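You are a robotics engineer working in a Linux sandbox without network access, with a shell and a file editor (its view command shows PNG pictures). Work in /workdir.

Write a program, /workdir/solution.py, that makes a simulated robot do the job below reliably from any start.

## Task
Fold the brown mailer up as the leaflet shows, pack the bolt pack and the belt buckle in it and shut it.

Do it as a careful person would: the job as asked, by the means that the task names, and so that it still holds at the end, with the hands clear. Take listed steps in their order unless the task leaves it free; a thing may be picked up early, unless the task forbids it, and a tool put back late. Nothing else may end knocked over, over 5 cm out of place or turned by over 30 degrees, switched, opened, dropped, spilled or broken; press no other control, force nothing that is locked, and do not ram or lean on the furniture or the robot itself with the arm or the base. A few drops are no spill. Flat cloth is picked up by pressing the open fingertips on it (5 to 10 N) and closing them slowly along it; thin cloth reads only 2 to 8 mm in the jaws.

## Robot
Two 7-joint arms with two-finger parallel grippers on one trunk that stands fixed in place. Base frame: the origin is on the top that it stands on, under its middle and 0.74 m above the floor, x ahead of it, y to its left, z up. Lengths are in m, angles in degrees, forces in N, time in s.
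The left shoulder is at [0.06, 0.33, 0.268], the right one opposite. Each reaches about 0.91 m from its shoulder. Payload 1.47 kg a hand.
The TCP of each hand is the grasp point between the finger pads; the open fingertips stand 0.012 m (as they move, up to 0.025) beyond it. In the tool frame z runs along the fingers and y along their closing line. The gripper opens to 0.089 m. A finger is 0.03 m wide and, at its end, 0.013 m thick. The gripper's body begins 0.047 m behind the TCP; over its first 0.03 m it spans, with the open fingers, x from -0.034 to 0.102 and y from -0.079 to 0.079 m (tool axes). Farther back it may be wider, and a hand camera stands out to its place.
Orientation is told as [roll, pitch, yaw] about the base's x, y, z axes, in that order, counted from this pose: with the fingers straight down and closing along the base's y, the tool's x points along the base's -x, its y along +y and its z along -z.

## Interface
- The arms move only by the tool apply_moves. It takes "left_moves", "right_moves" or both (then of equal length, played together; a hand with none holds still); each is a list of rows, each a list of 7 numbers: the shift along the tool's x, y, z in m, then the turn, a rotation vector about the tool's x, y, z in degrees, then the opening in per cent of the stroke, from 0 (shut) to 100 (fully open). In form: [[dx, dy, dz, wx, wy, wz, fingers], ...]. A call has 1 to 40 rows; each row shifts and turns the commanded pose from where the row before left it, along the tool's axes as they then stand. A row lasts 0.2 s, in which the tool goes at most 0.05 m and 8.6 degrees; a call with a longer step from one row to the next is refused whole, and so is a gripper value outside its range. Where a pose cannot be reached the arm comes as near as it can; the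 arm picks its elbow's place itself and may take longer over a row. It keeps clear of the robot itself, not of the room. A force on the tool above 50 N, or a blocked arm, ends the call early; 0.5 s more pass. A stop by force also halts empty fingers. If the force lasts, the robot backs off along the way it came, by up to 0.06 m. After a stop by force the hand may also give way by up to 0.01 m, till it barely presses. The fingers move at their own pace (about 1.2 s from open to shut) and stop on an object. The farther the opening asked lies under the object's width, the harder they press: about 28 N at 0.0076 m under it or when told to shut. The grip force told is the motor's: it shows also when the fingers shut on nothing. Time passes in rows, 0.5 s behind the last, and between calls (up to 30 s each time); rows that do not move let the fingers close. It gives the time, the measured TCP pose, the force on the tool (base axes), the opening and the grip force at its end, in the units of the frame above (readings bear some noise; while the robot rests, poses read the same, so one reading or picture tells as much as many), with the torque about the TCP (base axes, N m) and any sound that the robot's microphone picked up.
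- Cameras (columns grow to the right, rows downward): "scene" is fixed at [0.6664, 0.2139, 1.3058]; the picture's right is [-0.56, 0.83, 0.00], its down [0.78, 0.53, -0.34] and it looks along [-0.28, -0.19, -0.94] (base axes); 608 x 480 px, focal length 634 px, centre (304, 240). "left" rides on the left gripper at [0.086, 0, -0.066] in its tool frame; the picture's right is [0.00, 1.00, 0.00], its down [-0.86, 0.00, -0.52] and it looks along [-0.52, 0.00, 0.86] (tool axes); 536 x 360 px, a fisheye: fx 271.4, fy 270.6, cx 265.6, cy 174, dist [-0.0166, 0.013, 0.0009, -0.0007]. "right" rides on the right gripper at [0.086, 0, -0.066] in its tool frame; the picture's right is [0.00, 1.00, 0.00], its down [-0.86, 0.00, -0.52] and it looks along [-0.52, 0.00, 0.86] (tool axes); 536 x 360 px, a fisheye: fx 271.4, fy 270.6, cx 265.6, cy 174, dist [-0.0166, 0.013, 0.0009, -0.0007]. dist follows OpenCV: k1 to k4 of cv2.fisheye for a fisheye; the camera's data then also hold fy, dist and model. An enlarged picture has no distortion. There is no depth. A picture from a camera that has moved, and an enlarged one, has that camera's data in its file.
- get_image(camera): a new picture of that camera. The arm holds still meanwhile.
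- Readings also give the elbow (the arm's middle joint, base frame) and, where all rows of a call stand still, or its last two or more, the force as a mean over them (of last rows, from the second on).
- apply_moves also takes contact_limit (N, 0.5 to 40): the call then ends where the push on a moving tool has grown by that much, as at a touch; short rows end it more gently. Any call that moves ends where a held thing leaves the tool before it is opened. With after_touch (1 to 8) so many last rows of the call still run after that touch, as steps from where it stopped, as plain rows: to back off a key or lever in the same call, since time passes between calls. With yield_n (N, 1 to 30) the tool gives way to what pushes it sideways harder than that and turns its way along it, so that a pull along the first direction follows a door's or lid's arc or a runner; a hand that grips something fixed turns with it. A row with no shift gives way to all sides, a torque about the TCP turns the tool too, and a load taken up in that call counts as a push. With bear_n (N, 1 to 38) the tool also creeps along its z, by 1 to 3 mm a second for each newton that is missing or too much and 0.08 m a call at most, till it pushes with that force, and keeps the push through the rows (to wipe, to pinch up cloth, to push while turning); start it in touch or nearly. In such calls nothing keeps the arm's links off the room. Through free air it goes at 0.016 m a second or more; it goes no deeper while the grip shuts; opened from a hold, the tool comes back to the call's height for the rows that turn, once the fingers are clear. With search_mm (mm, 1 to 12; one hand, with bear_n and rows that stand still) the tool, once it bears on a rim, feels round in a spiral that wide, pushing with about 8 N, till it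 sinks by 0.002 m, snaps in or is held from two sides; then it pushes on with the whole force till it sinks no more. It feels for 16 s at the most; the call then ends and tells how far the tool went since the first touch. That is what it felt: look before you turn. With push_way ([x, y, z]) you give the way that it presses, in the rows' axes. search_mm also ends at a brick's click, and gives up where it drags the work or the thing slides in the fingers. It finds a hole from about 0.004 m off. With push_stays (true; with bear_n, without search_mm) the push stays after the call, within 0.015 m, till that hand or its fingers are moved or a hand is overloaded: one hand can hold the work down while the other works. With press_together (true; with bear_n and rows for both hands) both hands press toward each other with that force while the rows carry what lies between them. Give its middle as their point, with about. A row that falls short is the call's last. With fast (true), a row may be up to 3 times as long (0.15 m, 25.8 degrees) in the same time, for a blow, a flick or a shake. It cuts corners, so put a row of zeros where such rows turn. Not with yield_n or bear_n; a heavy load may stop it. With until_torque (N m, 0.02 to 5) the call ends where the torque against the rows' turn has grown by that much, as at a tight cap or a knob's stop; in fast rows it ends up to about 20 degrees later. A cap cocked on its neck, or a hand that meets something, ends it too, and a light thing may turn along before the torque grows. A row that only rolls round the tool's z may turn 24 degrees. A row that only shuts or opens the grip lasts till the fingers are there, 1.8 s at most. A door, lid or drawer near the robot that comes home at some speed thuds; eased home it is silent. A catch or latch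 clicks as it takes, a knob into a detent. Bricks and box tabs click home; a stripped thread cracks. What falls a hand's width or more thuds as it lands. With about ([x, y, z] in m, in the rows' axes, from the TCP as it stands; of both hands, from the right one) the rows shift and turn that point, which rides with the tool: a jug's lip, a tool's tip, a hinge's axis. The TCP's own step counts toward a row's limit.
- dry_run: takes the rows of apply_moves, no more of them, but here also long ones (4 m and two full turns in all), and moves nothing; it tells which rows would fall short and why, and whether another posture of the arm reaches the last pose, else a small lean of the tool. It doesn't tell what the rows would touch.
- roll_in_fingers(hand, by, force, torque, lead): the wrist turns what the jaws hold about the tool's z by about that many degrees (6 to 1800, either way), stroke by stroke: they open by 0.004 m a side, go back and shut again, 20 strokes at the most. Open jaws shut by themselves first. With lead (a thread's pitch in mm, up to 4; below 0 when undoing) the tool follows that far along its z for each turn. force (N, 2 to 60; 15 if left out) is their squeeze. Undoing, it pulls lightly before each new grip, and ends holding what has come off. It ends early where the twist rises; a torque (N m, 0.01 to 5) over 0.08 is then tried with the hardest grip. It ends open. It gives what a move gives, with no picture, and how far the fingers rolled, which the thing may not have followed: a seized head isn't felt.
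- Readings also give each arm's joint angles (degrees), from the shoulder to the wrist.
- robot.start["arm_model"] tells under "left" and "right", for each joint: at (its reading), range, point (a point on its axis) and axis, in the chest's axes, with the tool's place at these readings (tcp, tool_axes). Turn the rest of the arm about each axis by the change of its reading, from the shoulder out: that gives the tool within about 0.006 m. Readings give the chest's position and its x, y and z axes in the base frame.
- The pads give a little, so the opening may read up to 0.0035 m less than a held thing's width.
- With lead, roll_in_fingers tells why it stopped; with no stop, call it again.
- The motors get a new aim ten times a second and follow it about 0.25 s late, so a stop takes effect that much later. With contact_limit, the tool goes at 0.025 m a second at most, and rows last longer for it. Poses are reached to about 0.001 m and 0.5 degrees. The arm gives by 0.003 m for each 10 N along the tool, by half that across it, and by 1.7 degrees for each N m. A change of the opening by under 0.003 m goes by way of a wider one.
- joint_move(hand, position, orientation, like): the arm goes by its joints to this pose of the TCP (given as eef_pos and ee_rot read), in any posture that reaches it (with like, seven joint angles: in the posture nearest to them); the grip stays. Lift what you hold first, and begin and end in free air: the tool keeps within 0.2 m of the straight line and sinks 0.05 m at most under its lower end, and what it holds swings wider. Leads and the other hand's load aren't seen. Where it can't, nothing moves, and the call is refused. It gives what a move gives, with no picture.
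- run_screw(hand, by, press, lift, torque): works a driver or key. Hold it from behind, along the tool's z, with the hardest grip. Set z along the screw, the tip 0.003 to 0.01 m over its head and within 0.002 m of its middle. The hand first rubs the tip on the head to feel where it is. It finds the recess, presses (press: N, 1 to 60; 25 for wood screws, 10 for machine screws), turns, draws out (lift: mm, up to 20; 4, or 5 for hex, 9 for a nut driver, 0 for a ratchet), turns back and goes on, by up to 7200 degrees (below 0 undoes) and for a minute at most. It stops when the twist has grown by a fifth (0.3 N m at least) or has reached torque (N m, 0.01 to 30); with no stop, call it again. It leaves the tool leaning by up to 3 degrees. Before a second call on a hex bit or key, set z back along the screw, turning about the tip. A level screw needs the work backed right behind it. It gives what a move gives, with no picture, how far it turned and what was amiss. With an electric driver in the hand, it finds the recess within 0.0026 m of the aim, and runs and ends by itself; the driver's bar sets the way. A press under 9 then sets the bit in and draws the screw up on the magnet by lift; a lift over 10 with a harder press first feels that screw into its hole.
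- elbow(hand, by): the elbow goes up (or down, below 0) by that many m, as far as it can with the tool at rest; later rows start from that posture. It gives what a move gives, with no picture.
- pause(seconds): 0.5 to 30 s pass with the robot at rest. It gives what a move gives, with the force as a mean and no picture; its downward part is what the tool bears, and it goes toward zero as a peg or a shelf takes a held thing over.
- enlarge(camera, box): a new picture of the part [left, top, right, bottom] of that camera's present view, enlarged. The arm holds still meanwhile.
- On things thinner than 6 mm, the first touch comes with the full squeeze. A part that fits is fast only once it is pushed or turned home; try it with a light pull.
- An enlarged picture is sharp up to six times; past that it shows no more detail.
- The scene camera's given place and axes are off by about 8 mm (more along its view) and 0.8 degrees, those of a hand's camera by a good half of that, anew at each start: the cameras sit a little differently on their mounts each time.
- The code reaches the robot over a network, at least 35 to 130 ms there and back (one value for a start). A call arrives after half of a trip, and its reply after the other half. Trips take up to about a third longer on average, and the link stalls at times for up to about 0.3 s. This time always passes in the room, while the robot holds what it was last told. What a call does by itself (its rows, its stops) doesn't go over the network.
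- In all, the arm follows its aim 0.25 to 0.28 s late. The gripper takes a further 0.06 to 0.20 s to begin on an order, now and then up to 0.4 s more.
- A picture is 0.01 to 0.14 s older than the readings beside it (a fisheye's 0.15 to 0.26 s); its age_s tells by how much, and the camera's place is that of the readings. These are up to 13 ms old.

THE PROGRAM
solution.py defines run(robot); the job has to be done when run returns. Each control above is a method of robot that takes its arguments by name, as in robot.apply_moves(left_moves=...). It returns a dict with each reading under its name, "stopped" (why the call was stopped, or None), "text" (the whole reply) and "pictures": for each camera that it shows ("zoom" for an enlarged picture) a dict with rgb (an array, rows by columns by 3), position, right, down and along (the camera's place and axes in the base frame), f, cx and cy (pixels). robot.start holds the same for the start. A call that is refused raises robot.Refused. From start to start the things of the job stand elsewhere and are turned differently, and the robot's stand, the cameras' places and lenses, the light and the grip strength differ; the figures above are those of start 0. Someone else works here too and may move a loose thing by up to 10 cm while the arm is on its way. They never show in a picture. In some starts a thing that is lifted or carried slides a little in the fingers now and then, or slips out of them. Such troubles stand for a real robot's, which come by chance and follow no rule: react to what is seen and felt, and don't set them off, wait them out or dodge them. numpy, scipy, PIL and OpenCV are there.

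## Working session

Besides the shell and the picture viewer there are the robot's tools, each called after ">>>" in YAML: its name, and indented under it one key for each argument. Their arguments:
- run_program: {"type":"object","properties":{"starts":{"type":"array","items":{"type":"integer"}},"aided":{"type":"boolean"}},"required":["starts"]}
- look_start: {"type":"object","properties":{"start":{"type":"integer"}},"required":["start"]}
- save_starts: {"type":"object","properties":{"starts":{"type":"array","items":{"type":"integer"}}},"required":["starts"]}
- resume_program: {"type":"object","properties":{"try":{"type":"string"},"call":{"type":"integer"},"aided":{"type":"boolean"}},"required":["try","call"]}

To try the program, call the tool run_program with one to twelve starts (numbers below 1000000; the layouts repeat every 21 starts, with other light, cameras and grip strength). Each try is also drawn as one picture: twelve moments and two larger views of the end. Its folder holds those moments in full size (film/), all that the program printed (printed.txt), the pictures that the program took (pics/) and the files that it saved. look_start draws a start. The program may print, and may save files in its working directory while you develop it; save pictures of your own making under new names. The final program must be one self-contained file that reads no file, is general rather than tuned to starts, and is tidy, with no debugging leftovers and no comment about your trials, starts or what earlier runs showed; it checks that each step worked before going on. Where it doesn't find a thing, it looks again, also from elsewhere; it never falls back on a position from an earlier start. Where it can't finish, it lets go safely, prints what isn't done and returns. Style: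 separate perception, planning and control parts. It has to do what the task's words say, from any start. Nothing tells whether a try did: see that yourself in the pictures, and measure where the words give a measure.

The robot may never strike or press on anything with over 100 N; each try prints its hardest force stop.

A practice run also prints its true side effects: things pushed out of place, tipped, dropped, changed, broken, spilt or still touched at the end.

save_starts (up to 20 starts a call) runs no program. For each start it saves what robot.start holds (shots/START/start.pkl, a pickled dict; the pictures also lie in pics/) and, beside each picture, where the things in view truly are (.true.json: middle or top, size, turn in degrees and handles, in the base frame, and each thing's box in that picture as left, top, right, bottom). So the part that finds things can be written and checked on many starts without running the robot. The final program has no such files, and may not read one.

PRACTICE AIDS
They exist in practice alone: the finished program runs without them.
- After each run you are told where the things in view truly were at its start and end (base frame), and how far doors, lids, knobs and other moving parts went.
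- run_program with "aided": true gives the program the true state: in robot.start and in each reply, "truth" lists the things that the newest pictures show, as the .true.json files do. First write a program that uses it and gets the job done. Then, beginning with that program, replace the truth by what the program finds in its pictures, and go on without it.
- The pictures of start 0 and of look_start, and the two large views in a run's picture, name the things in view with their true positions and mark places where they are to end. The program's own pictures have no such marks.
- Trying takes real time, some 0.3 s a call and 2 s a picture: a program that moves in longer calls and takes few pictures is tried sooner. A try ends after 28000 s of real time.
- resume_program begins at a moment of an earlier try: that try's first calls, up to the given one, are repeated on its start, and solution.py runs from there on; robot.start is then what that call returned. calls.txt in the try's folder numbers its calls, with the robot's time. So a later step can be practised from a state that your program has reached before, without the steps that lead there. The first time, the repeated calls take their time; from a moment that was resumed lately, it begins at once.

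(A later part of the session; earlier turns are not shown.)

```bash
cd /workdir && cat src/a_base.py src/b_arm.py
```

```text
"""Folds a roll-end mailer, packs a bolt pack and a belt buckle in it and shuts it."""
import cv2
import numpy as np
from scipy import ndimage
from scipy.spatial.transform import Rotation

OTHER = {'left': 'right', 'right': 'left'}
UP = np.array([0., 0., 1.])


class Trouble(Exception):
    """A step cannot be done, or did not work."""


# ====================================================================== geometry

def sin(deg):
    return np.sin(np.radians(deg))


def cos(deg):
    return np.cos(np.radians(deg))


def unit(v):
    v = np.asarray(v, float)
    return v / np.linalg.norm(v)


def turn(axis, deg):
    return Rotation.from_rotvec(unit(axis) * np.radians(deg)).as_matrix()


def wrap(deg):
    return (deg + 180) % 360 - 180


def bearing(azimuth, elevation):
    return np.array([cos(azimuth) * cos(elevation), sin(azimuth) * cos(elevation), sin(elevation)])


class Frame:
    """A frame on the table top. With side = -1 its first axis is mirrored."""

    def __init__(self, x, y, yaw, side=1):
        self.x, self.y, self.yaw = x, y, yaw
        self.origin = np.array([x, y, 0.])
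        self.axes = turn(UP, yaw) * [side, 1, 1]

    def mirrored(self, side):
        return Frame(self.x, self.y, self.yaw, side)

    def to_base(self, points):
        return np.asarray(points, float) @ self.axes.T + self.origin

    def from_base(self, points):
        return (np.asarray(points, float) - self.origin) @ self.axes

    def hand(self, tip, back, camera, width=0.):
        """The hand whose fingertips flank `tip`, with its wrist towards `back` and its camera towards `camera`."""
        z = -unit(self.axes @ back)
        y = unit(np.cross(z, self.axes @ camera))
        return Hand(self.to_base(tip) - z * finger_reach(width), np.stack([np.cross(y, z), y, z], 1), width)


STROKE = 0.089
FINGERS_DOWN = np.diag([-1., 1., -1.])


def finger_reach(width):
    """How far the fingertips stand beyond the TCP; the fingers swing on parallel links."""
    swing = (width / 2 - 0.009) / 0.055
    return 0.012 + 0.055 * (np.sqrt(1 - swing ** 2) - 0.7644)


class Hand:
    """A pose of the TCP with an opening of the fingers."""

    def __init__(self, p, R, width):
        self.p, self.R, self.width = np.asarray(p, float), R, width

    def shifted(self, by):
        return Hand(self.p + by, self.R, self.width)

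    def backed(self, by):
        return self.shifted(-by * self.R[:, 2])

    def opened(self, width):
        return Hand(self.p, self.R, width)

    def flipped(self):
        return Hand(self.p, self.R * [-1, -1, 1], self.width)


def between(path, step, swing):
    """The path cut into pieces no longer than `step` and `swing`, without its first pose."""
    out = []
    for a, b in zip(path, path[1:]):
        spin = Rotation.from_matrix(a.R.T @ b.R).as_rotvec()
        n = max(1, int(np.ceil(max(np.linalg.norm(b.p - a.p) / step, np.degrees(np.linalg.norm(spin)) / swing) - 1e-6)))
        out += [Hand(a.p + (b.p - a.p) * i / n, a.R @ Rotation.from_rotvec(spin * i / n).as_matrix(), b.width)
                for i in range(1, n + 1)]
    return out


# ====================================================================== planning: the arms

# The right arm stretched upwards, from its shoulder; the left arm is its mirror image.
JOINT_POINTS = np.array([[0, 0, 0], [0, 0, 0], [0, 0, .293], [.0525, 0, .293], [-.025, 0, .6355],
                         [-.025, 0, .6355], [-.101, 0, .7325]])
TCP_POINT, TCP_AXES = np.array([-.101, 0, .8825]), np.diag([-1., -1., 1.])
JOINT_LOW = np.array([-175, -116, -175, -3, -175, -95, -175.])
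JOINT_HIGH = np.array([175, 118, 175, 181, 175, 178, 175.])
SHOULDER = {'left': np.array([.06, .33, .268]), 'right': np.array([.06, -.33, .268])}
# Spheres that cover the links (link, x, y, z, radius) and the hand (x, y, z, radius in tool axes).
LINK_SPHERES = np.array([
    [0, 0, 0, -.22, .052], [0, 0, 0, -.15, .048], [1, 0, 0, -.07, .047], [1, 0, 0, 0, .047], [1, 0, .03, 0, .047],
    [2, 0, .08, 0, .047], [2, 0, .085, .06, .042], [2, 0, .075, .11, .047], [2, 0, .03, .14, .045],
    [2, 0, 0, .17, .045], [3, 0, 0, .21, .042], [3, .025, .005, .255, .043], [3, .0525, .02, .293, .045],
    [3, .0525, -.02, .293, .045], [4, .0525, -.085, .293, .048], [4, .015, -.09, .33, .048],
    [4, -.02, -.08, .37, .048], [4, -.025, -.02, .4, .042], [4, -.025, 0, .44, .04], [4, -.025, 0, .48, .04],
    [5, -.025, -.01, .5, .04], [5, -.025, -.045, .54, .032], [5, -.025, -.058, .59, .03],
    [5, -.025, -.045, .6355, .04], [6, -.025, .015, .6355, .042], [6, -.06, .01, .6355, .042],
    [6, -.101, 0, .625, .042], [6, -.101, 0, .68, .04], [6, -.101, 0, .73, .04]])
HAND_SPHERES = np.array([
    [0, 0, -.115, .04], [0, .022, -.075, .032], [0, -.022, -.075, .032], [0, .07, -.053, .014],
    [0, -.07, -.053, .014], [0, .055, -.07, .014], [0, -.055, -.07, .014], [.088, 0, -.07, .018],
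    [.06, 0, -.095, .012], [-.058, 0, -.1, .025], [0, 0, -.03, .025], [0, 0, .005, .018]])
RADIUS = np.r_[LINK_SPHERES[:, 4], HAND_SPHERES[:, 3]]
LINK = np.r_[LINK_SPHERES[:, 0], np.full(len(HAND_SPHERES), 7)].astype(int)
FINGER = np.arange(len(LINK)) >= len(LINK) - 2


def handedness(arm):
    return -1 if arm == 'left' else 1


def chain(arm, joints):
    """Rotation and shift of each link for a batch of postures."""
    q = np.radians(np.atleast_2d(joints))
    R, t = np.empty((8, len(q), 3, 3)), np.empty((8, len(q), 3))
    R[0], t[0] = np.eye(3), SHOULDER[arm]
    for i in range(7):
        step, c, s = np.zeros((len(q), 3, 3)), np.cos(q[:, i]), np.sin(q[:, i])
        a, b, s = (0, 1, s * handedness(arm)) if i % 2 == 0 else (2, 0, s)
        step[:, a, a], step[:, b, b], step[:, b, a], step[:, a, b], step[:, 3 - a - b, 3 - a - b] = c, c, s, -s, 1
        R[i + 1] = R[i] @ step
        t[i + 1] = t[i] + (R[i] - R[i + 1]) @ JOINT_POINTS[i]
    return R, t


def tool_pose(arm, joints):
    R, t = chain(arm, joints)
    return R[7] @ TCP_POINT + t[7], R[7] @ TCP_AXES


def solve(arm, hand, joints, rounds):
    """Least-motion inverse kinematics from a batch of postures; also tells which of them arrive."""
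    q = np.array(np.atleast_2d(joints), float)
    for k in range(rounds + 1):
        R, t = chain(arm, q)
        tcp = R[7] @ TCP_POINT + t[7]
        miss = np.c_[hand.p - tcp, .3 * Rotation.from_matrix(hand.R @ (R[7] @ TCP_AXES).transpose(0, 2, 1)).as_rotvec()]
        worst = np.abs(miss).max(1)
        if k == rounds or worst.max() < 2e-4:
            return q, worst < 6e-4
        axes = np.stack([R[i][:, :, 1] if i % 2 else R[i][:, :, 2] * handedness(arm) for i in range(7)], 1)
        levers = tcp[:, None] - np.stack([R[i] @ JOINT_POINTS[i] + t[i] for i in range(7)], 1)
        J = np.concatenate([np.cross(axes, levers), .3 * axes], 2)
        dq = (J @ np.linalg.solve(J.transpose(0, 2, 1) @ J + 1e-5 * np.eye(6), miss[..., None]))[..., 0]
        dq *= np.minimum(1, .4 / (np.abs(dq).max(1, keepdims=True) + 1e-9))
        q = np.clip(q + np.degrees(dq), JOINT_LOW, JOINT_HIGH)


def spheres(arm, joints):
    R, t = chain(arm, joints)
    centres = np.vstack([LINK_SPHERES[:, 1:4] * [1, handedness(arm), 1], TCP_POINT + HAND_SPHERES[:, :3] @ TCP_AXES.T])
    return np.einsum('knij,kj->nki', R[LINK], centres) + t[LINK].transpose(1, 0, 2)


def box_gap(centres, low, high):
    outside = np.maximum(np.asarray(low) - centres, centres - np.asarray(high))
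    return np.linalg.norm(np.maximum(outside, 0), axis=-1) + np.minimum(outside.max(-1), 0)


def sphere_gap(a, radius_a, b, radius_b):
    square = (a * a).sum(-1)[:, :, None] + (b * b).sum(-1)[:, None] - 2 * a @ b.transpose(0, 2, 1)
    return (np.sqrt(np.maximum(square, 0)) - radius_a[:, None] - radius_b).min((1, 2))


class Room:
    """What the arms have to keep clear of, told from the table's front left corner."""

    def __init__(self, front, end):
        self.front, self.end = front, end
        self.fixed = [((front - .235, end + .02, -1), (front - .2, end + .06, 2)),        # shelf post
                      ((-1, end + .02, .24), (front - .2, 2, .30)),                       # shelf boards
                      ((-1, end + .02, .68), (front - .2, 2, .76)),
                      ((-1, -2, -1), (front - .68, 2, 2)),                                # wall
                      ((-1, -.25, -1), (front - .47, .25, .33)),                          # leaflets
                      ((-1, -1.2, -1), (front - .42, end - .95, .33)),
                      ((-.02, -.02, -1), (.02, .02, 1.2)), ((-.07, -.035, -1), (.075, .035, .115))]   # trunk
        self.table = ((-1, -2, -.1), (front, end, .035))
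        self.work = []

    def gap(self, arm, joints, other, working=False):
        """The least clearance in each posture. A working hand may be at the table and at the work."""
        c = spheres(arm, joints)
        moving, near = LINK >= 2, (LINK >= 3) & ((LINK < 7) | (not working))
        gaps = [(box_gap(c[:, moving], *box) - RADIUS[moving]).min(1) for box in self.fixed]
        gaps.append((box_gap(c[:, near], *self.table) - RADIUS[near]).min(1))
        body = (LINK == 7) & ~FINGER
        gaps.append((box_gap(c[:, body], (-1, -2, -.04), (self.front, self.end, -.008)) - RADIUS[body]).min(1))
        gaps += [(box_gap(frame.from_base(c[:, near]), *box) - RADIUS[near]).min(1) for frame, box in self.work]
        for a, b in ((LINK >= 5, LINK <= 2), (LINK == 7, (LINK == 3) | (LINK == 4))):
            gaps.append(sphere_gap(c[:, a], RADIUS[a], c[:, b], RADIUS[b]))
        if other is not None:
            gaps.append(sphere_gap(c[:, moving], RADIUS[moving], spheres(OTHER[arm], other), RADIUS))
        return np.min(gaps, 0)


def follow(arm, joints, path):
    """The postures along a path of the hand, for a batch of first postures."""
    track, arrived = [], True
    for hand in [path[0]] + between(path, .04, 14):
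        joints, good = solve(arm, hand, joints, 5)
        track.append(joints)
        arrived = arrived & good
    return np.array(track), arrived


def comfort(room, arm, track, other):
    """A length that grows with clearance and with the distance from joint limits and from a straight wrist or elbow."""
    gap = room.gap(arm, track.reshape(-1, 7), other, working=True).reshape(track.shape[:2]).min(0)
    slack = np.minimum(track - JOINT_LOW, JOINT_HIGH - track) + [0, 0, 0, 12, 0, 0, 0]
    slack = np.minimum(slack.min(2), np.minimum(np.abs(track[..., 5]), track[..., 3] - 15)).min(0)
    return np.minimum(np.minimum(gap, .0016 * slack), .04)


def best_postures(room, arm, paths, now, other, tries=70):
    """(comfort, path, first posture, last posture) for ways to work along one of the paths, the best first."""
    seeds = np.random.default_rng(0).uniform([-90, -50, -90, 60, -170, -70, -150], [110, 80, 150, 160, 170, 130, 150], (tries, 7))
    seeds[:tries // 2, 4] *= .35
    seeds[:tries // 2, 5] = 65
    seeds[0] = now
    found = []
    for path in paths:
        first, good = solve(arm, path[0], seeds, 30)
        if good.any():
            track, good = follow(arm, first[good], path)
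            track = track[:, good]
            if good.any():
                found += [(c, path, a, b) for c, a, b in zip(comfort(room, arm, track, other), track[0], track[-1])]
    return sorted(found, key=lambda f: 2.5e-5 * np.linalg.norm(f[2] - now) - f[0])


def route(room, arm, start, goal, other):
    """Postures through which straight joint moves lead clear from start to goal, or None."""
    ends = np.array([start, goal])
    end_gaps = room.gap(arm, ends, other)

    def free(a, b):
        line = np.linspace(a, b, int(np.abs(b - a).max() / 3) + 3)
        tcp = tool_pose(arm, line)[0]
        chord = np.linspace(tcp[0], tcp[-1], len(tcp))
        if np.linalg.norm(tcp - chord, axis=1).max() > .17 or tcp[:, 2].min() < min(tcp[0, 2], tcp[-1, 2]) - .04:
            return False
        away = np.abs(line[:, None] - ends).max(2)
        wanted = np.minimum(.03, (end_gaps - .003 + .0005 * away).min(1))
        return bool((room.gap(arm, line, other) > wanted).all())

    rng = np.random.default_rng(0)
    trees = [[[start]], [[goal]]]
    way = [start, goal] if free(start, goal) else None
    for k in range(1500):
        if way:
            break
        grown, far = trees[k % 2], trees[1 - k % 2]
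        aim = np.clip(ends[rng.integers(2)] + rng.normal(size=7) * rng.uniform(15, 70), JOINT_LOW + 8, JOINT_HIGH - 8)
        branch = min(grown, key=lambda b: np.linalg.norm(b[-1] - aim))
        tip = branch[-1] + (aim - branch[-1]) * min(1, rng.uniform(15, 70) / np.linalg.norm(aim - branch[-1]))
        if not free(branch[-1], tip):
            continue
        grown.append(branch + [tip])
        meeting = min(far, key=lambda b: np.linalg.norm(b[-1] - tip))
        steps = list(np.linspace(tip, meeting[-1], int(np.linalg.norm(meeting[-1] - tip) / 70) + 2))
        if all(free(a, b) for a, b in zip(steps, steps[1:])):
            way = (branch + steps[:-1] + meeting[::-1])[::-1 if k % 2 else 1]
    if way is None:
        return None
    short, i = [], 0
    while i < len(way) - 1:
        i = next(j for j in range(len(way) - 1, i, -1) if j == i + 1 or free(way[i], way[j]))
        short.append(way[i])
    return short
```

```bash
cd /workdir && cat src/d_strokes.py src/e_control.py dev/dbg.py dev/mk.sh dev/last.sh
```

```text
# ====================================================================== planning: the strokes
# The mailer's frame: u along the front wall, v from the front wall to the lid, z up, from the floor's middle.

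HALF_DEPTH, WALL, CARD = .0565, .063, .003
U, V = np.array([1., 0., 0.]), np.array([0., 1., 0.])


def hinged(hinge_v, angle, out, reach, u):
    """A point `reach` from the front (out = -1) or back (out = 1) hinge, and that panel's length and inner normal."""
    along, normal = np.array([0, out * cos(angle), sin(angle)]), np.array([0, -out * sin(angle), cos(angle)])
    return np.array([u, hinge_v, CARD / 2]) + reach * along, along, normal


def pinch(frame, out, angle, reach, u, skew, width):
    """The hand that pinches the front wall or the lid at a fold angle, leaning by `skew` towards +u."""
    tip, along, normal = hinged(out * HALF_DEPTH, angle, out, reach, u)
    return frame.hand(tip, along * cos(skew) + U * sin(skew), along * sin(skew) - U * cos(skew), width)


def wall_grip(frame, angle, width=0.):
    """The hand that grips the front wall from above, away from the side that is worked on."""
    tip, along, _ = hinged(-HALF_DEPTH, angle, -1, .025, -.055)
    return frame.hand(tip, along * cos(10) - U * sin(10), -U, width)


def paddle(frame, u, v, z=.028):
    """The shut fingers as a paddle that reaches in from the side."""
    return frame.hand((u, v, z), bearing(0, 30), UP)


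def flap_pinch(frame, raised, bent, width=0.):
    """The hand that pinches the side flap's end, with its outer wall raised and its top crease bent."""
    knee = np.array([.0933, 0, CARD / 2]) + (WALL - .004 * bent / 80) * bearing(0, raised)
    return frame.hand(knee + .04 * bearing(0, raised + bent), bearing(0, raised + bent), V, width)


def straddle(frame, u, z, pitch, width=.06):
    """The hand astride the side wall, told by the tip of its inner finger."""
    middle = np.array([u, -.005, z]) - width / 2 * bearing(0, pitch + 90)
    return frame.hand(middle, bearing(0, pitch), -V, width)


# ====================================================================== control

class Arms:
    """Moves the arms and keeps the newest readings."""

    def __init__(self, robot, room):
        self.robot, self.room, self.reply = robot, room, robot.start
        self.aim = {}
        for arm in OTHER:
            self.aim[arm] = self.measured(arm)
        self.pinning = set()

    def measured(self, arm):
        R = Rotation.from_euler('xyz', self.reply[arm + '_ee_rot'], degrees=True).as_matrix() @ FINGERS_DOWN
        width = self.aim[arm].width if arm in self.aim else self.opening(arm)
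        return Hand(self.reply[arm + '_eef_pos'], R, width)

    def joints(self, arm):
        return np.array(self.reply[arm + '_joint angles'], float)

    def opening(self, arm):
        return float(np.clip(self.reply[arm + '_gripper_width'], 0, STROKE))

    def force(self, arm):
        return np.array(self.reply[arm + '_ft_force'], float)

    def move(self, arm, path, step=.04, swing=8, **options):
        """Takes the hand along the path. Tells whether a touch, where one was asked for, ended the move."""
        hands = between([self.aim[arm]] + list(path), step, swing)
        for k in range(0, len(hands), 40):
            rows = []
            for hand in hands[k:k + 40]:
                last, self.aim[arm] = self.aim[arm], hand
                spin = np.degrees(Rotation.from_matrix(last.R.T @ hand.R).as_rotvec())
                rows.append([float(x) for x in (*last.R.T @ (hand.p - last.p), *spin, min(100, 100 * hand.width / STROKE))])
            self.reply = self.robot.apply_moves(**{arm + '_moves': rows}, **options)
            stopped = self.reply['stopped'] or ''
            short = np.linalg.norm(self.measured(arm).p - self.aim[arm].p) > .007 and 'bear_n' not in options
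            if stopped or short or 'bear_n' in options:
                self.aim[arm] = self.measured(arm)
            if 'changed by as much' in stopped:
                return True
            if stopped or short:
                raise Trouble(f'the {arm} arm did not get through: {stopped or "it fell short"}')
        return False

    def grip(self, arm, width):
        self.move(arm, [self.aim[arm].opened(width)])

    def prepare(self, arm, path, either_way=True):
        """Brings the hand to the first pose of a path, in a posture that suits all of it.

        Gives the path, turned by half a turn about the fingers if that suits the arm better."""
        paths = [path, [hand.flipped() for hand in path]] if either_way else [path]
        now, other = self.joints(arm), self.joints(OTHER[arm])
        for score, path, first, _ in best_postures(self.room, arm, paths, now, other)[:6]:
            way = route(self.room, arm, now, first, other) if score > .004 else None
            if way:
                trace('prepare', arm, np.round(first), '%.3f' % score, len(way))
                for posture in way[:-1]:
                    p, R = tool_pose(arm, posture)
                    self.swing(arm, Hand(p[0], R[0], self.aim[arm].width), posture)
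                self.swing(arm, path[0].opened(self.aim[arm].width), first)
                return path
        raise Trouble(f'the {arm} arm finds no way to its work')

    def swing(self, arm, hand, posture):
        angles = Rotation.from_matrix(hand.R @ FINGERS_DOWN).as_euler('xyz', degrees=True)
        self.reply = self.robot.joint_move(hand=arm, position=hand.p.tolist(), orientation=angles.tolist(), like=posture.tolist())
        self.aim[arm] = hand
        if self.reply['stopped']:
            self.aim[arm] = self.measured(arm)
            raise Trouble(f'the {arm} arm was stopped on its way: {self.reply["stopped"]}')

    def pin(self, arm, newtons):
        """Presses the fingers on what lies just before them, and leaves them pressing."""
        self.move(arm, [self.aim[arm]] * 2, bear_n=newtons, push_stays=True)
        self.pinning.add(arm)

    def unpin(self, arm):
        self.pinning.discard(arm)
        self.reply = self.robot.apply_moves(**{arm + '_moves': [[0, 0, -.012, 0, 0, 0, 100 * self.aim[arm].width / STROKE]] * 2})
        self.aim[arm] = self.measured(arm)


LOG = open('log.txt', 'w')
np.set_printoptions(precision=4, suppress=True, linewidth=200)
def trace(*a):
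    print(*a, file=LOG, flush=True)
def truth(r, name):
    for t in r.get('truth', []):
        if t['name'] == name: return t
SHORT = lambda n: ''.join(w[0] for w in n.replace('brown mailer ', '').split())
def state(r):
    m = truth(r, 'brown mailer')
    return 't%.0f ' % r['t'] + (f"M{m['centre']} y{m['yaw']:.0f} t{m['tilt']} " if m else '') + ' '.join(f"{SHORT(t['name'])}={t['now']:.0f}" for t in sorted(r.get('truth', []), key=lambda t: t['name']) if 'now' in t and abs(t['now']) > 0.9 and 'mailer' in t['name'])
def true_frame(r):
    m = truth(r, 'brown mailer'); return Frame(*m['centre'][:2], m['yaw'])
CAM = {}
def zoom(robot, X, rad):
    if not CAM: CAM.update(robot.start['pictures']['scene'] if 'scene' in robot.start.get('pictures', {}) else robot.get_image(camera='scene')['pictures']['scene'])
    p = CAM; d = np.array(X) - p['position']; z = d @ p['along']
    c = np.array([p['cx'] + p['f'] * (d @ p['right']) / z, p['cy'] + p['f'] * (d @ p['down']) / z]); h = min(239, rad * p['f'] / np.linalg.norm(d)); w = h * 608 / 480
    c = np.clip(c, [w, h], [608 - w, 480 - h])
    return robot.enlarge(camera='scene', box=[int(c[0] - w), int(c[1] - h), int(c[0] + w), int(c[1] + h)])
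#!/bin/bash
cd /workdir; cat src/[a-f]_*.py dev/dbg.py dev/$1.py > solution.py
#!/bin/bash
ls -dt /workdir/runs/* | head -1
```

```bash
cd /workdir && cat dev/s1.py dev/s3.py dev/t2.py dev/off.py
```

```text
def obstacles(room, M, walls=False, lid=False):
    room.work = [(M, ((-.145, -.11, -1), (.145, .11, .07)))] * walls + [(M, ((-.14, .04, -1), (.14, .15, .23)))] * lid
def drag(A, arm, M, dx):
    w = [M.hand((0, -.02, z), UP, V, STROKE) for z in (.12, .008)]
    w = A.prepare(arm, w + [w[1].shifted((dx, 0, 0))])
    A.move(arm, w[:2]); A.move(arm, [w[1].shifted((0, 0, -.012))], contact_limit=2.)
    h = A.aim[arm].shifted((0, 0, -.0015)); A.move(arm, [h]); trace('press', h.p, A.force(arm))
    A.move(arm, [h.shifted((dx, 0, 0))], step=.008); trace('drag', dx, A.force(arm), state(A.reply))
    A.move(arm, [A.aim[arm].shifted((0, 0, .1))])
def front(A):
    M = true_frame(A.reply); arm = 'right' if M.yaw < 100 else 'left'; u = .06 if M.yaw < 90 else -.06
    for k in range(4):
        M = true_frame(A.reply); dx = A.room.front + .018 - M.to_base((u, -HALF_DEPTH - .036, 0))[0]
        if dx < .004: break
        drag(A, arm, M, dx)
    sk = (35 if arm == 'left' else -35) - (M.yaw - 90)
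    P = lambda a, w=0.: pinch(M, -1, a, .036, u, sk, w)
    w = [P(0, .03).backed(.06).shifted((0, 0, .1)), P(0, .03).backed(.06), P(0, .03), P(0)] + [P(a) for a in range(10, 131, 10)] + [P(a) for a in range(120, 79, -10)]
    w += [P(80, .03), P(80, .03).backed(.09)]
    w = A.prepare(arm, w); A.move(arm, w[:2]); A.move(arm, w[2:3], step=.015); trace('at', state(A.reply), A.force(arm)); A.grip(arm, 0); trace('grip', A.opening(arm), A.force(arm), state(A.reply))
    for a, b in ((4, 7), (7, 13), (13, 17), (17, 22)):
        A.move(arm, w[a:b], swing=5.1); trace('fold', A.opening(arm), A.force(arm), state(A.reply))
    A.grip(arm, .03); A.move(arm, w[-1:]); trace('free', state(A.reply))
    return arm
def park(A, arm):
    s = 1 if arm == 'left' else -1
    A.prepare(arm, [Frame(0, 0, 0).hand((.45, s * .36, .25), UP, U, A.aim[arm].width)])
def slide(M, goal, bulge):
    return [Frame(M.x + (goal.x - M.x) * f + bulge[0] * sin(180 * f), M.y + (goal.y - M.y) * f + bulge[1] * sin(180 * f), M.yaw + wrap(goal.yaw - M.yaw) * f) for f in np.linspace(0, 1, 15)[1:]]
def take(A, side, frames=(), lid=False):
    arm = 'left' if side > 0 else 'right'; M = true_frame(A.reply); obstacles(A.room, M, True, lid)
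    def P(F, a, w=0.):
        tip, along, n = hinged(-HALF_DEPTH, a, -1, .024, -.05); return F.mirrored(side).hand(tip, along, -U, w)
    w = [P(M, 75, .05).backed(.09), P(M, 75, .05), P(M, 75), P(M, 90)] + [P(F, 90) for F in frames]
    w = A.prepare(arm, w + [w[-1].backed(.09)], False); A.grip(arm, .05); A.move(arm, w[:2], step=.02); A.grip(arm, 0); trace('grip', A.opening(arm), A.force(arm), state(A.reply))
    A.move(arm, w[3:-1], step=.02, swing=5); trace('carried', A.force(arm), state(A.reply))
def leave(A, side):
    arm = 'left' if side > 0 else 'right'; M = true_frame(A.reply).mirrored(side); p = M.to_base((0, -HALF_DEPTH, CARD / 2)); h = A.aim[arm]
    R = turn(true_frame(A.reply).axes[:, 0], 17); h = Hand(p + R @ (h.p - p), R @ h.R, 0)
    A.move(arm, [h], swing=5); A.grip(arm, .04); A.move(arm, [h.opened(.04).backed(.07)]); trace('left', state(A.reply))
def back(A, side=1):
    M = true_frame(A.reply).mirrored(side); obstacles(A.room, M, True); arm = 'right' if side > 0 else 'left'; oth = OTHER[arm]
    leave(A, side)
    w = [M.hand((.01, -.01, .003 + z), bearing(-90, 70), V, 0) for z in (.12, .004)]
    pin = A.prepare(oth, w, False); A.grip(oth, 0); A.move(oth, pin); A.pin(oth, 15); trace('pin', A.force(oth))
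    P = lambda a, w=0.: pinch(M, 1, a, .13, .108, 90, w)
    w = [P(0, .03).backed(.05).shifted((0, 0, .12)), P(0, .03).backed(.05), P(0, .03), P(0)] + [P(a + 6 * (a == 130)) for a in range(10, 131, 10)] + [P(a) for a in (120, 110, 100, 85, 73)]
    w += [P(73, .04), P(73, .04).backed(.06)]
    w = A.prepare(arm, w, False); A.grip(arm, .03)
    A.move(arm, w[:2]); A.move(arm, w[2:3], step=.015); trace('at', state(A.reply), A.force(arm)); A.grip(arm, 0); trace('grip', A.opening(arm), A.force(arm), state(A.reply))
    for a, b in ((4, 5), (5, 7), (7, 12), (12, 14), (14, 17), (17, 22)):
        A.move(arm, w[a:b], swing=5.1); trace('fold', A.opening(arm), A.force(arm), A.force(oth), state(A.reply))
        if b == 12:
            A.unpin(oth); A.move(oth, [pin[1].backed(.1), pin[1].backed(.1).shifted(M.axes @ (-.22, 0, .03))])
    A.grip(arm, .04); A.move(arm, w[-1:]); trace('free', state(A.reply))
def ears(A, side=1):
    M = true_frame(A.reply).mirrored(side); obstacles(A.room, M, True, True); arm = 'right' if side > 0 else 'left'
    H = lambda u, v, z=.028: M.hand((u, v, z), bearing(0, 30), UP, 0)
    parts = [[H(.17, -.09), H(.125, -.09)], [H(.127, -.06)], [H(.122, -.037), H(.11, -.026)], [H(.09, -.019)], [H(.074, -.023)], [H(.1, -.02), H(.17, -.02)],
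             [H(.19, .12), H(.125, .12)], [H(.125, .065)], [H(.122, .048), H(.11, .036)], [H(.092, .031)], [H(.074, .036)], [H(.1, .03), H(.18, .03)],
             [H(.18, .15, .13), H(.11, .15, .13), H(.11, .065, .13)], [H(.11, .12, .13), H(.2, .12, .13)]]
    A.prepare(arm, [H(.2, -.09, .1)] + sum(parts, []), False); A.grip(arm, 0)
    for w in parts:
        A.move(arm, w, step=.012); trace('ear', np.round(A.force(arm), 1), state(A.reply))
def run(robot, corner=(.36, .54)):
    A = Arms(robot, Room(*corner))
    park(A, 'left'); arm = front(A); park(A, 'right')
    take(A, 1, slide(true_frame(A.reply), Frame(A.room.front - .08, -.02, -55), (.05, -.03)))
    back(A); take(A, 1, [Frame(A.room.front - .08, -.02, -55)], True); ears(A); zoom(robot, (.28, -.02, .05), .15)
def obstacles(room, M, walls=False, lid=False):
    room.work = [(M, ((-.145, -.11, -1), (.145, .11, .07)))] * walls + [(M, ((-.14, .09, -1), (.14, .2, .2)))] * lid
def slide(M, goal, bulge=(0, 0), by=None):
    by = wrap(goal.yaw - M.yaw) if by is None else by
    return [Frame(M.x + (goal.x - M.x) * f + bulge[0] * sin(180 * f), M.y + (goal.y - M.y) * f + bulge[1] * sin(180 * f), M.yaw + by * f) for f in np.linspace(0, 1, 15)[1:]]
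def take(A, side, frames=(), lid=True):
    M = true_frame(A.reply); obstacles(A.room, M, True, lid); P = lambda F, a, w=0.: wall_grip(F.mirrored(side), a, w); E = frames[-1] if frames else M
    w = [P(M, 72, .05).backed(.09), P(M, 72, .05), P(M, 72), P(M, 90)] + [P(F, 90) for F in frames] + [P(E, 68), P(E, 68).backed(.06)]
    w = A.prepare('left', w); A.grip('left', .05); A.move('left', w[:2], step=.02); A.grip('left', 0); trace('grip', A.opening('left'), A.force('left'), state(A.reply))
    A.move('left', w[3:-2], step=.02, swing=5); trace('carried', A.force('left'), state(A.reply))
def lean(A, by):
    M = true_frame(A.reply); p = M.to_base((0, -HALF_DEPTH, CARD / 2)); h = A.aim['left']
    R = turn(M.axes[:, 0], -by); A.move('left', [Hand(p + R @ (h.p - p), R @ h.R, 0)], swing=5); trace('lean', state(A.reply))
def leave(A):
    lean(A, -18); A.grip('left', .04); A.move('left', [A.aim['left'].backed(.07)]); trace('left', state(A.reply))
def play(A, parts, width, name, look=False, either=False, arm='right'):
    flat = sum([w for w in parts if not callable(w)], []); flip = A.prepare(arm, flat, either)[0] is not flat[0]; A.grip(arm, width)
    for w in parts:
        if callable(w): w(); continue
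        A.move(arm, [h.flipped() for h in w] if flip else w, step=.012, swing=5); trace(name, np.round(A.force(arm), 1), '%.4f' % A.opening(arm), state(A.reply), 'CLICK' if 'click' in A.reply['text'] else '')
        if look and hasattr(A.robot, 'enlarge'): A.robot.get_image(camera=arm)
def ears(A, side):
    M = true_frame(A.reply).mirrored(side); obstacles(A.room, M, True, True); H = lambda *p: paddle(M, *p)
    play(A, [[H(.2, -.09, .1), H(.17, -.09), H(.125, -.09), H(.127, -.06), H(.122, -.037), H(.11, -.026), H(.09, -.019), H(.0715, -.024)],
             [H(.1, -.02), H(.17, -.02), H(.19, .12), H(.125, .12), H(.125, .065), H(.122, .048), H(.11, .036), H(.092, .031), H(.071, .038)], [H(.1, .03), H(.18, .03), H(.2, .03, .08)]], 0, 'ear')
def flap(A, side):
    M = true_frame(A.reply).mirrored(side); obstacles(A.room, M, True, True); P = lambda *a: flap_pinch(M, *a)
    lean(A, -22)
    play(A, [[P(0, 0, .03).backed(.05).shifted((0, 0, .1)), P(0, 0, .03).backed(.05), P(0, 0, .03)], [P(0, 0)], [P(a / 8, a) for a in range(10, 81, 10)], [P(a, 90 - a) for a in range(20, 81, 10)],
             [P(60, 28), P(42, 38)], [P(42, 38, .04)], [P(42, 38, .04).backed(.06)]], .03, 'bend', either=True)
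def roll(A, side):
    M = true_frame(A.reply).mirrored(side); obstacles(A.room, M, True, True); H = lambda *a: straddle(M, *a)
    play(A, [[H(.23, .13, 28), H(.205, .066, 28), H(.16, .072, 28), H(.13, .08, 32), H(.1, .087, 38)], lambda: lean(A, 21), [H(.075, .086, 43), H(.058, .08, 47)], [H(.049, .066, 60)], [H(.05, .055, 70, .054)], [H(.052, .046, 78, .048)], [H(.062, .032, 90, .036)], [H(.072, .027, 90, .025)], [H(.09, .025, 90, 0)], [H(.075, .025, 90, .03)], [H(.075, .1, 90, .03)]], .06, 'roll', True)
def run(robot, corner=(.36, .54)):
    A = Arms(robot, Room(*corner))
    try: take(A, 1, slide(true_frame(A.reply), Frame(A.room.front - .06, -.1, -55))); ears(A, 1); flap(A, 1); roll(A, 1)
    except Trouble as e: trace(e, state(A.reply), A.force('right'), A.force('left'))
exec(open('/workdir/dev/off.py').read()); exec(open('/workdir/dev/fake.py').read()); exec(open('/workdir/dev/s3.py').read())
F=Fake(14,pose=(.28,-.02,-55),ang={'fw':130,'bw':128},joints={'left':[-81,-41,60,126,35,80,145],'right':[-72,89,130,119,-67,124,54]})
trace=lambda *a:print(*a) if a[0]=='prepare' or isinstance(a[0],Trouble) else None
run(F)
n=len(F.film); n and F.draw(list(range(max(0,n-12),n)),scale=1200,az=-55-100,el=25,centre=(.35,-.17,.06))
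# offline helpers
import sys,pickle,json,glob,os
os.chdir('/tmp')
for f in sorted(glob.glob('/workdir/src/[a-f]_*.py'))+['/workdir/dev/dbg.py']: exec(compile(open(f).read(),f,'exec'))
trace=print
CORNER={0:(.36,.49),1:(.31,.39),3:(.31,.39),6:(.31,.39),5:(.36,.39),10:(.36,.39),**{k:(.36,.44) for k in(2,4,7,8,18)},**{k:(.36,.49) for k in(13,15,16)},**{k:(.36,.54) for k in(9,11,12,14,17,19,20)}}
def start(s):
    r=pickle.load(open(f'/workdir/shots/{s}/start.pkl','rb')); T={}
    for f in glob.glob(f'/workdir/shots/{s}/pics/*.true.json')+glob.glob(f'/workdir/shots/{(s+21)%42}/pics/*.true.json'):
        for t in json.load(open(f))['things']: T.setdefault(t['name'],t)
    r['truth']=list(T.values()); return r
def why(room,arm,path,now,other):
    b=best_postures(room,arm,[path],now,other)
    if not b:
        seeds=np.random.default_rng(0).uniform(JOINT_LOW,JOINT_HIGH,(100,7))
        print('unreachable at',[i for i,h in enumerate(path) if not solve(arm,h,seeds,40)[1].any()],'of',len(path)); return
    for c,p,q,_ in b[:2]:
        T=follow(arm,q,p)[0][:,0]; C=spheres(arm,T); out={}
        for i,box in enumerate(room.fixed): out['fix%d'%i]=np.where(LINK>=2,box_gap(C,*box)-RADIUS,1)
        near=(LINK>=3)&(LINK<7); out['table']=np.where(near,box_gap(C,*room.table)-RADIUS,1)
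        out['handtable']=np.where((LINK==7)&~FINGER,box_gap(C,(-1,-2,-.04),(room.front,room.end,-.008))-RADIUS,1)
        for i,(f,box) in enumerate(room.work): out['work%d'%i]=np.where(near,box_gap(f.from_base(C),*box)-RADIUS,1)
        d=lambda a,ra,b,rb:(np.linalg.norm(a[:,:,None]-b[:,None],axis=-1)-ra[:,None]-rb).min(2)
        out['self']=np.where(LINK>=5,d(C,RADIUS,C[:,LINK<=2],RADIUS[LINK<=2]),1); m=(LINK==3)|(LINK==4); out['self2']=np.where(LINK==7,d(C,RADIUS,C[:,m],RADIUS[m]),1)
        if other is not None: out['other']=np.where(LINK>=2,d(C,RADIUS,spheres(OTHER[arm],other),RADIUS),1)
        print('  why %.3f'%c,np.round(T[0]),np.round(T[-1]),'J6min %.0f J4 %.0f-%.0f lim %.0f'%(np.abs(T[:,5]).min(),T[:,3].min(),T[:,3].max(),np.minimum(T-JOINT_LOW,JOINT_HIGH-T).min()),' '.join('%s=%.3f@%d/%d:s%d'%(k,v.min(),v.min(1).argmin(),len(T),v.min(0).argmin()-len(LINK_SPHERES)) for k,v in out.items() if v.min()<.025))
_prep=Arms.prepare
def prep(s,arm,path,*a,**k):
    try: return _prep(s,arm,path,*a,**k)
    except Trouble: why(s.room,arm,path,s.joints(arm),s.joints(OTHER[arm])); raise
Arms.prepare=prep
```

```bash
cd /workdir && cat dev/fake.py
```

```text
# own rough MuJoCo model of card + floating grippers, with the robot's API (kinematic arms)
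import mujoco
from PIL import Image,ImageDraw
EAR=[(.09,.0595),(.138,.0595),(.142,.0635),(.142,.1012),(.1175,.115),(.09,.117)]
WING=[(.0827,.1225),(.0905,.124),(.103,.1305),(.117,.1425),(.1355,.168),(.1355,.2025),(.0827,.222)]
def rect(a,b,c,d): return [(a,c),(b,c),(b,d),(a,d)]
PAN=[('floor',None,rect(-.0933,.0933,-.0565,.0565),None,None,0),
 ('front wall','floor',rect(-.09,.09,-.1192,-.0565),(0,-.0565),(-1,0),.18),
 ('back wall','floor',rect(-.09,.09,.0565,.1194),(0,.0565),(1,0),.18),
 ('lid','back wall',rect(-.0827,.0827,.1194,.229),(0,.1194),(1,0),.165),
 ('tuck flap','lid',[(-.077,.229),(.077,.229),(.077,.265),(.071,.279),(.057,.2845),(-.057,.2845),(-.071,.279),(-.077,.265)],(0,.229),(1,0),.154)]
for s,n in((1,'right'),(-1,'left')):
    m=lambda P,t=1:[(s*a,t*b) for a,b in P]
    PAN+=[(n+' front ear','front wall',m(EAR,-1),(s*.09,0),(0,-s),.057),(n+' back ear','back wall',m(EAR),(s*.09,0),(0,-s),.057),
     (n+' outer wall','floor',m([(.0933,-.0555),(.099,-.0577),(.1562,-.0577),(.1562,.0577),(.099,.0577),(.0933,.0555)]),(s*.0933,0),(0,-s),.113),
     (n+' wall top',n+' outer wall',m(rect(.1562,.163,-.053,.053)),(s*.1562,0),(0,-s),.106),
     (n+' inner wall',n+' wall top',m([(.163,-.053),(.2235,-.0505),(.2235,.0505),(.163,.053)]),(s*.163,0),(0,-s),.106),
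     (n+' lid wing','lid',m(WING),(s*.0827,0),(0,-s),.1)]
FING=[(0,0),(.008,0),(.013,-.012),(.018,-.04),(.033,-.058),(.028,-.067),(.004,-.052),(0,-.04)]
class Refused(Exception): pass
class Fake:
    Refused=Refused
    def __init__(s,st,pose=None,ang=None,physics=True,mu=.6,joints=None):
        r=start(st); s.C=CORNER[st%21]; m=truth(r,'brown mailer'); pose=pose or (*m['centre'][:2],m['yaw']); s.physics=physics; s.things=[t for t in r['truth'] if t['name'] in('bolt pack','belt buckle')]
        s.q={h:np.array((joints or {}).get(h,r[h+'_joint angles']),float) for h in OTHER}; s.cmd={h:tuple(x[0] for x in tool_pose(h,s.q[h])) for h in OTHER}; s.g={h:.089 for h in OTHER}; s.t=0; s.room=Room(*s.C); s.seen={}; s.mingap=1
        A='';vs=lambda V:' '.join('%.5f'%x for v in V for x in v)
        def body(name):
            nonlocal A
            n,par,P,piv,ax,L=next(p for p in PAN if p[0]==name); A+=f'<mesh name="{n}" vertex="{vs([(a,b,z) for a,b in P for z in(-.0015,.0015)])}"/>'
            j='<freejoint/>' if par is None else f'<joint name="{n}" pos="{piv[0]} {piv[1]} 0" axis="{ax[0]} {ax[1]} 0" range="-100 140" armature="3e-5" damping="{.02*L}" frictionloss="{.11*L}"/>'
            at=f'pos="{pose[0]} {pose[1]} .0015" euler="0 0 {pose[2]}"' if par is None else ''
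            return f'<body name="{n}" {at}>{j}<geom name="{n}" type="mesh" mesh="{n}" density="170" friction="{mu}"/>'+''.join(body(p[0]) for p in PAN if p[1]==n)+'</body>'
        card=body('floor'); G='';E='';ACT=''
        for k in(1,-1): A+=f'<mesh name="f{k}" vertex="{vs([(x,k*y,z) for y,z in FING for x in(-.015,.015)])}"/>'
        for h in OTHER:
            p,R=s.cmd[h]; at=f'pos="{vs([p])}" quat="{vs([Rotation.from_matrix(R).as_quat(scalar_first=True)])}"'; c='contype="2" conaffinity="1" '
            G+=f'<body name="m{h}" mocap="true" {at}/><body name="{h}" {at} gravcomp="1"><freejoint/><inertial pos="0 0 0" mass="1" diaginertia=".01 .01 .01"/>'
            for n,pos,size in(('palm','0 0 -.062','.03 .036 .015'),('body','0 0 -.12','.037 .05 .05'),('knuckle','0 0 -.062','.012 .079 .015'),('cam','.086 0 -.068','.016 .016 .016'),('box','-.06 0 -.1','.023 .022 .022'),('wrist','0 0 -.22','.038 .038 .05')):
                G+=f'<geom name="{h[0]}.{n}" type="box" pos="{pos}" size="{size}" {c} friction="{mu}"/>'
            for k in(1,-1):
                G+=f'<body gravcomp="1"><inertial pos="0 0 0" mass=".05" diaginertia="1e-4 1e-4 1e-4"/><joint name="{h}y{k}" type="slide" axis="0 {k} 0" damping="40" armature=".3"/><joint name="{h}z{k}" type="slide" axis="0 0 1" damping="150" armature=".5"/><geom name="{h[0]}.f{k:+d}" type="mesh" mesh="f{k}" {c} friction="{mu+.2}"/><geom name="{h[0]}.pad{k:+d}" type="box" pos="0 {k*.0018} -.019" size=".015 .002 .019" {c} friction="1.3" condim="4"/></body>'
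                ACT+=f'<position name="{h}y{k}" joint="{h}y{k}" kp="7400" forcerange="-28 28"/><position name="{h}z{k}" joint="{h}z{k}" kp="60000"/>'
            G+='</body>'; E+=f'<joint joint1="{h}y1" joint2="{h}y-1" solref=".003 1"/>'
        s.m=mujoco.MjModel.from_xml_string(f'<mujoco><option timestep=".001" integrator="implicitfast" cone="elliptic" impratio="10"><flag multiccd="enable"/></option><default><geom solref=".003 1" solimp=".98 .999 .001"/></default><asset>{A}</asset><worldbody><geom name="table" type="box" pos="{s.C[0]-.5} {s.C[1]-1} -.02" size=".5 1 .02" friction="{mu}"/>{card}{G}</worldbody><equality>{E}</equality><actuator>{ACT}</actuator></mujoco>')
        s.d=mujoco.MjData(s.m); s.J=[s.m.joint(p[0]).id for p in PAN[1:]]; s.qa=s.m.jnt_qposadr[s.J]; s.L=np.array([p[5] for p in PAN[1:]]); s.mx=np.full(len(s.J),6.); s.th0=np.zeros(len(s.J)); s.lock=set()
        for k,mxv in (ang or {}).items():
            i=[SHORT(p[0]) for p in PAN[1:]].index(k); s.mx[i]=mxv; s.th0[i]=.53*(mxv-8); s.d.qpos[s.qa[i]]=np.radians(s.th0[i]+7)
            if mxv==90 and k[1:] in('ow','wt','iw'): s.lock.add(k[0]); s.d.qpos[s.qa[i]]=np.pi/2
            if mxv==91: s.d.qpos[s.qa[i]]=np.pi/2; s.mx[i]=135; s.th0[i]=67
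        s.aim={h:s.cmd[h] for h in OTHER}; s.w={h:.089 for h in OTHER}; s.F={h:np.zeros(3) for h in OTHER}; s.film=[]; s.quiet=False
        for h in OTHER:
            for k in(1,-1): s.d.joint(f'{h}y{k}').qpos=.0445; s.d.joint(f'{h}z{k}').qpos=.012
        s.ids={h:(s.m.body(h).id,s.m.joint(s.m.body(h).jntadr[0]).qposadr[0],s.m.body(h).dofadr[0],[s.m.actuator(f'{h}{a}{k}').id for a in'yz' for k in(1,-1)],s.m.joint(f'{h}y1').qposadr[0]) for h in OTHER}
        mujoco.mj_forward(s.m,s.d); s.run(.5); s.start=s.reply(None)
    def run(s,T):
        s.t+=T
        if not s.physics:
            for h in OTHER: s.aim[h]=s.cmd[h]; s.w[h]=s.g[h]; s.teleport(h)
            return
        d=s.d;m=s.m
        for _ in range(int(round(T/.004))):
            th=np.degrees(d.qpos[s.qa]); s.mx=np.maximum(s.mx,th); top=np.maximum(.53*(s.mx-8),0); span=s.mx-top
            s.th0=np.minimum(np.clip(s.th0,th-np.minimum(span,37.5),th+27.5),top); k=s.L*1.0/np.radians(span); rest=s.th0.copy()
            for n in('l','r'):
                I=[i for i,p in enumerate(PAN[1:]) if SHORT(p[0]) in(n+'ow',n+'wt',n+'iw')]
                e=d.body(('left' if n=='l' else 'right')+' inner wall'); f=d.body('floor'); P=f.xmat.reshape(3,3).T@(e.xpos+e.xmat.reshape(3,3)@[.2235*(1 if n=='r' else -1),0,0]-f.xpos)
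                if abs(abs(P[0])-.0863)<.002 and P[2]<.006 and th[I].sum()>250: s.lock.add(n)
                if n in s.lock: k[I]=3; rest[I]=90
            m.jnt_stiffness[s.J]=k; m.qpos_spring[s.qa]=np.radians(rest)
            for h in OTHER:
                b,qa,da,act,fy=s.ids[h]; p,R=s.aim[h]; P,Q=s.cmd[h]
                if s.aim[h] is not s.cmd[h]: s.aim[h]=(p+(P-p)*.04,R@Rotation.from_rotvec(Rotation.from_matrix(R.T@Q).as_rotvec()*.04).as_matrix())
                p,R=s.aim[h]; Rn=d.xmat[b].reshape(3,3); e=Rn.T@R
                F=5000*(p-d.qpos[qa:qa+3]); d.qfrc_applied[da:da+3]=F-140*d.qvel[da:da+3]; s.F[h]=.9*s.F[h]-.1*d.qfrc_applied[da:da+3]
                d.qfrc_applied[da+3:da+6]=34*.5*np.array([e[2,1]-e[1,2],e[0,2]-e[2,0],e[1,0]-e[0,1]])-1.1*d.qvel[da+3:da+6]
                g=s.g[h] if s.g[h]>0 else -.006; s.w[h]+=np.clip(g-s.w[h],-.0003,.0003); d.ctrl[act[:2]]=s.w[h]/2; d.ctrl[act[2:]]=finger_reach(max(0,2*d.qpos[fy]))
            mujoco.mj_step(m,d,4)
        f=np.zeros(6)
        for i in range(d.ncon):
            a,b=(m.geom(g).name for g in d.contact[i].geom)
            if ('.' in a)!=('.' in b):
                mujoco.mj_contactForce(m,d,i,f); a,b=(a,b) if '.' in a else (b,a); k=a+':'+SHORT(b); s.seen[k]=max(s.seen.get(k,0),f[0])
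    def teleport(s,h):
        b,qa,da,act,fy=s.ids[h]; s.aim[h]=s.cmd[h]; s.d.qpos[qa:qa+3]=s.cmd[h][0]; s.d.qpos[qa+3:qa+7]=Rotation.from_matrix(s.cmd[h][1]).as_quat(scalar_first=True); mujoco.mj_kinematics(s.m,s.d)
    def pose(s,h): b=s.d.body(h); return b.xpos.copy(),b.xmat.reshape(3,3).copy()
    def reply(s,stopped):
        r={'t':s.t,'stopped':stopped,'text':'','pictures':{}}
        for h in OTHER:
            p,R=s.pose(h); r.update({h+'_eef_pos':p,h+'_ee_rot':Rotation.from_matrix(R@FINGERS_DOWN).as_euler('xyz',degrees=True),h+'_ft_force':s.F[h].copy(),h+'_gripper_width':2*s.d.qpos[s.ids[h][4]] if s.physics else s.g[h],h+'_joint angles':s.q[h]})
        f=s.d.body('floor'); R=f.xmat.reshape(3,3)
        r['truth']=s.things+[{'name':'brown mailer','centre':[round(float(x),3) for x in f.xpos],'yaw':np.degrees(np.arctan2(R[1,0],R[0,0])),'tilt':int(np.degrees(np.arccos(min(1,R[2,2]))))}]+[{'name':'brown mailer '+p[0],'now':np.degrees(s.d.qpos[a])} for p,a in zip(PAN[1:],s.qa)]
        if not s.quiet and s.t>.6 and s.physics: print(state(r),'|',' '.join('%s=%.0f'%kv for kv in s.seen.items() if kv[1]>.3),'LOCK'+''.join(s.lock) if s.lock else '')
        s.seen={}; return r
    def apply_moves(s,left_moves=None,right_moves=None,contact_limit=None,bear_n=None,push_stays=False,**kw):
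        W={h:m for h,m in(('left',left_moves),('right',right_moves)) if m}; stopped=None; F0={h:s.F[h].copy() for h in W}
        def bear():
            for _ in range(200):
                e={h:bear_n+s.F[h]@s.cmd[h][1][:,2] for h in W}
                for h in W: p,R=s.cmd[h]; s.cmd[h]=(p+R[:,2]*np.clip(e[h]*.002,-.016,.016)*.04,R)
                s.run(.04)
                if max(map(abs,e.values()))<1: break
        if bear_n and s.physics: bear()
        for i in range(len(next(iter(W.values())))):
            a={h:s.cmd[h] for h in W}
            for h in W:
                row=np.array(W[h][i]); assert np.linalg.norm(row[:3])<=.05 and np.linalg.norm(row[3:6])<=8.6
                s.g[h]=row[6]*.00089
            n=10 if not contact_limit else max(10,int(max(np.linalg.norm(W[h][i][:3]) for h in W)/.0005))
            for j in range(1,n+1) if s.physics else [n]:
                for h in W: row=np.array(W[h][i]); p,R=a[h]; s.cmd[h]=(p+R@row[:3]*j/n,R@Rotation.from_rotvec(np.radians(row[3:6])*j/n).as_matrix())
                s.run(.02 if s.physics else .2)
                if contact_limit and any(np.linalg.norm(s.F[h]-F0[h])>contact_limit for h in W): stopped='changed by as much'
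                if any(np.linalg.norm(s.F[h])>50 for h in W): stopped='force'
                if stopped: break
            if all(not any(W[h][i][:6]) for h in W):
                for _ in range(18):
                    if any(abs(s.w[h]-(s.g[h] or -.006))>1e-4 for h in W) and s.physics: s.run(.1)
            for h in W:
                q,ok=solve(h,Hand(*s.cmd[h],0),s.q[h],10); s.q[h]=q[0]; g=s.room.gap(h,q,s.q[OTHER[h]],True)[0]; s.mingap=min(s.mingap,g)
                if not ok[0] or g<.003: print('  !! kin',h,ok,'%.3f'%g,np.round(q[0]))
            if stopped:
                for h in W: s.cmd[h]=s.pose(h)
                break
        s.run(.5); s.snap(); return s.reply(stopped)
    def joint_move(s,hand,position,orientation,like):
        s.cmd[hand]=(np.array(position),Rotation.from_euler('xyz',orientation,degrees=True).as_matrix()@FINGERS_DOWN); s.t+=np.abs(like-s.q[hand]).max()/50; s.q[hand]=np.array(like); s.teleport(hand); s.run(.1); q=s.quiet; s.quiet=True; r=s.reply(None); s.quiet=q; return r
    def pause(s,seconds): s.run(seconds); return s.reply(None)
    def snap(s): s.film.append((s.d.geom_xpos.copy(),s.d.geom_xmat.copy()))
    def draw(s,idx,az=-30,el=30,centre=None,scale=1300,cols=4,size=(320,300)):
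        from scipy.spatial import ConvexHull
        m=s.m; w=bearing(az,el); rt=unit(np.cross(UP,w)); up=np.cross(w,rt); rows=-(-len(idx)//cols); out=Image.new('RGB',(size[0]*cols,size[1]*rows))
        for n,k in enumerate(idx):
            X,Rm=s.film[k]; c=np.array(centre if centre is not None else X[1]+[0,0,.05]); zb=np.full(size[::-1],-9.); im=np.full((size[1],size[0],3),230,np.uint8); gy,gx=np.mgrid[:size[1],:size[0]]
                if m.geom_type[g]==7: i=m.geom_dataid[g]; V=m.mesh_vert[m.mesh_vertadr[i]:][:m.mesh_vertnum[i]].astype(float)
                else: V=np.array([(a,b,e) for a in(-1,1) for b in(-1,1) for e in(-1,1)])*m.geom_size[g]
                V=V@Rm[g].reshape(3,3).T+X[g]-c; H=ConvexHull(V); nm=m.geom(g).name; col=np.array((110,150,200) if g==0 else (200,90,90) if nm[:2]=='l.' else (90,170,90) if nm[:2]=='r.' else (230,175,110) if 'ear' not in nm and 'wing' not in nm and 'inner' not in nm else (240,215,130))
                for T,e in zip(H.simplices,H.equations):
                    if e[:3]@w<1e-3: continue
                    P=np.c_[size[0]/2+scale*V[T]@rt,size[1]/2-scale*V[T]@up]; mk=np.zeros(size[::-1],np.uint8); cv2.fillConvexPoly(mk,np.round(P*16).astype(np.int32),1,shift=4); yy,xx=np.nonzero(mk)
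                    z=-(e[3]+(xx-size[0]/2)/scale*(e[:3]@rt)-(yy-size[1]/2)/scale*(e[:3]@up))/(e[:3]@w); z=np.minimum(z,(V[T]@w).max()); ok=z>zb[yy,xx]; zb[yy[ok],xx[ok]]=z[ok]; im[yy[ok],xx[ok]]=col*(.7+.3*e[:3]@unit([.5,-.3,1]))
            I=Image.fromarray(im); ImageDraw.Draw(I).text((3,3),str(k),fill=(0,0,0)); out.paste(I,(n%cols*size[0],n//cols*size[1]))
        out.save('/workdir/pics/a.png')
```

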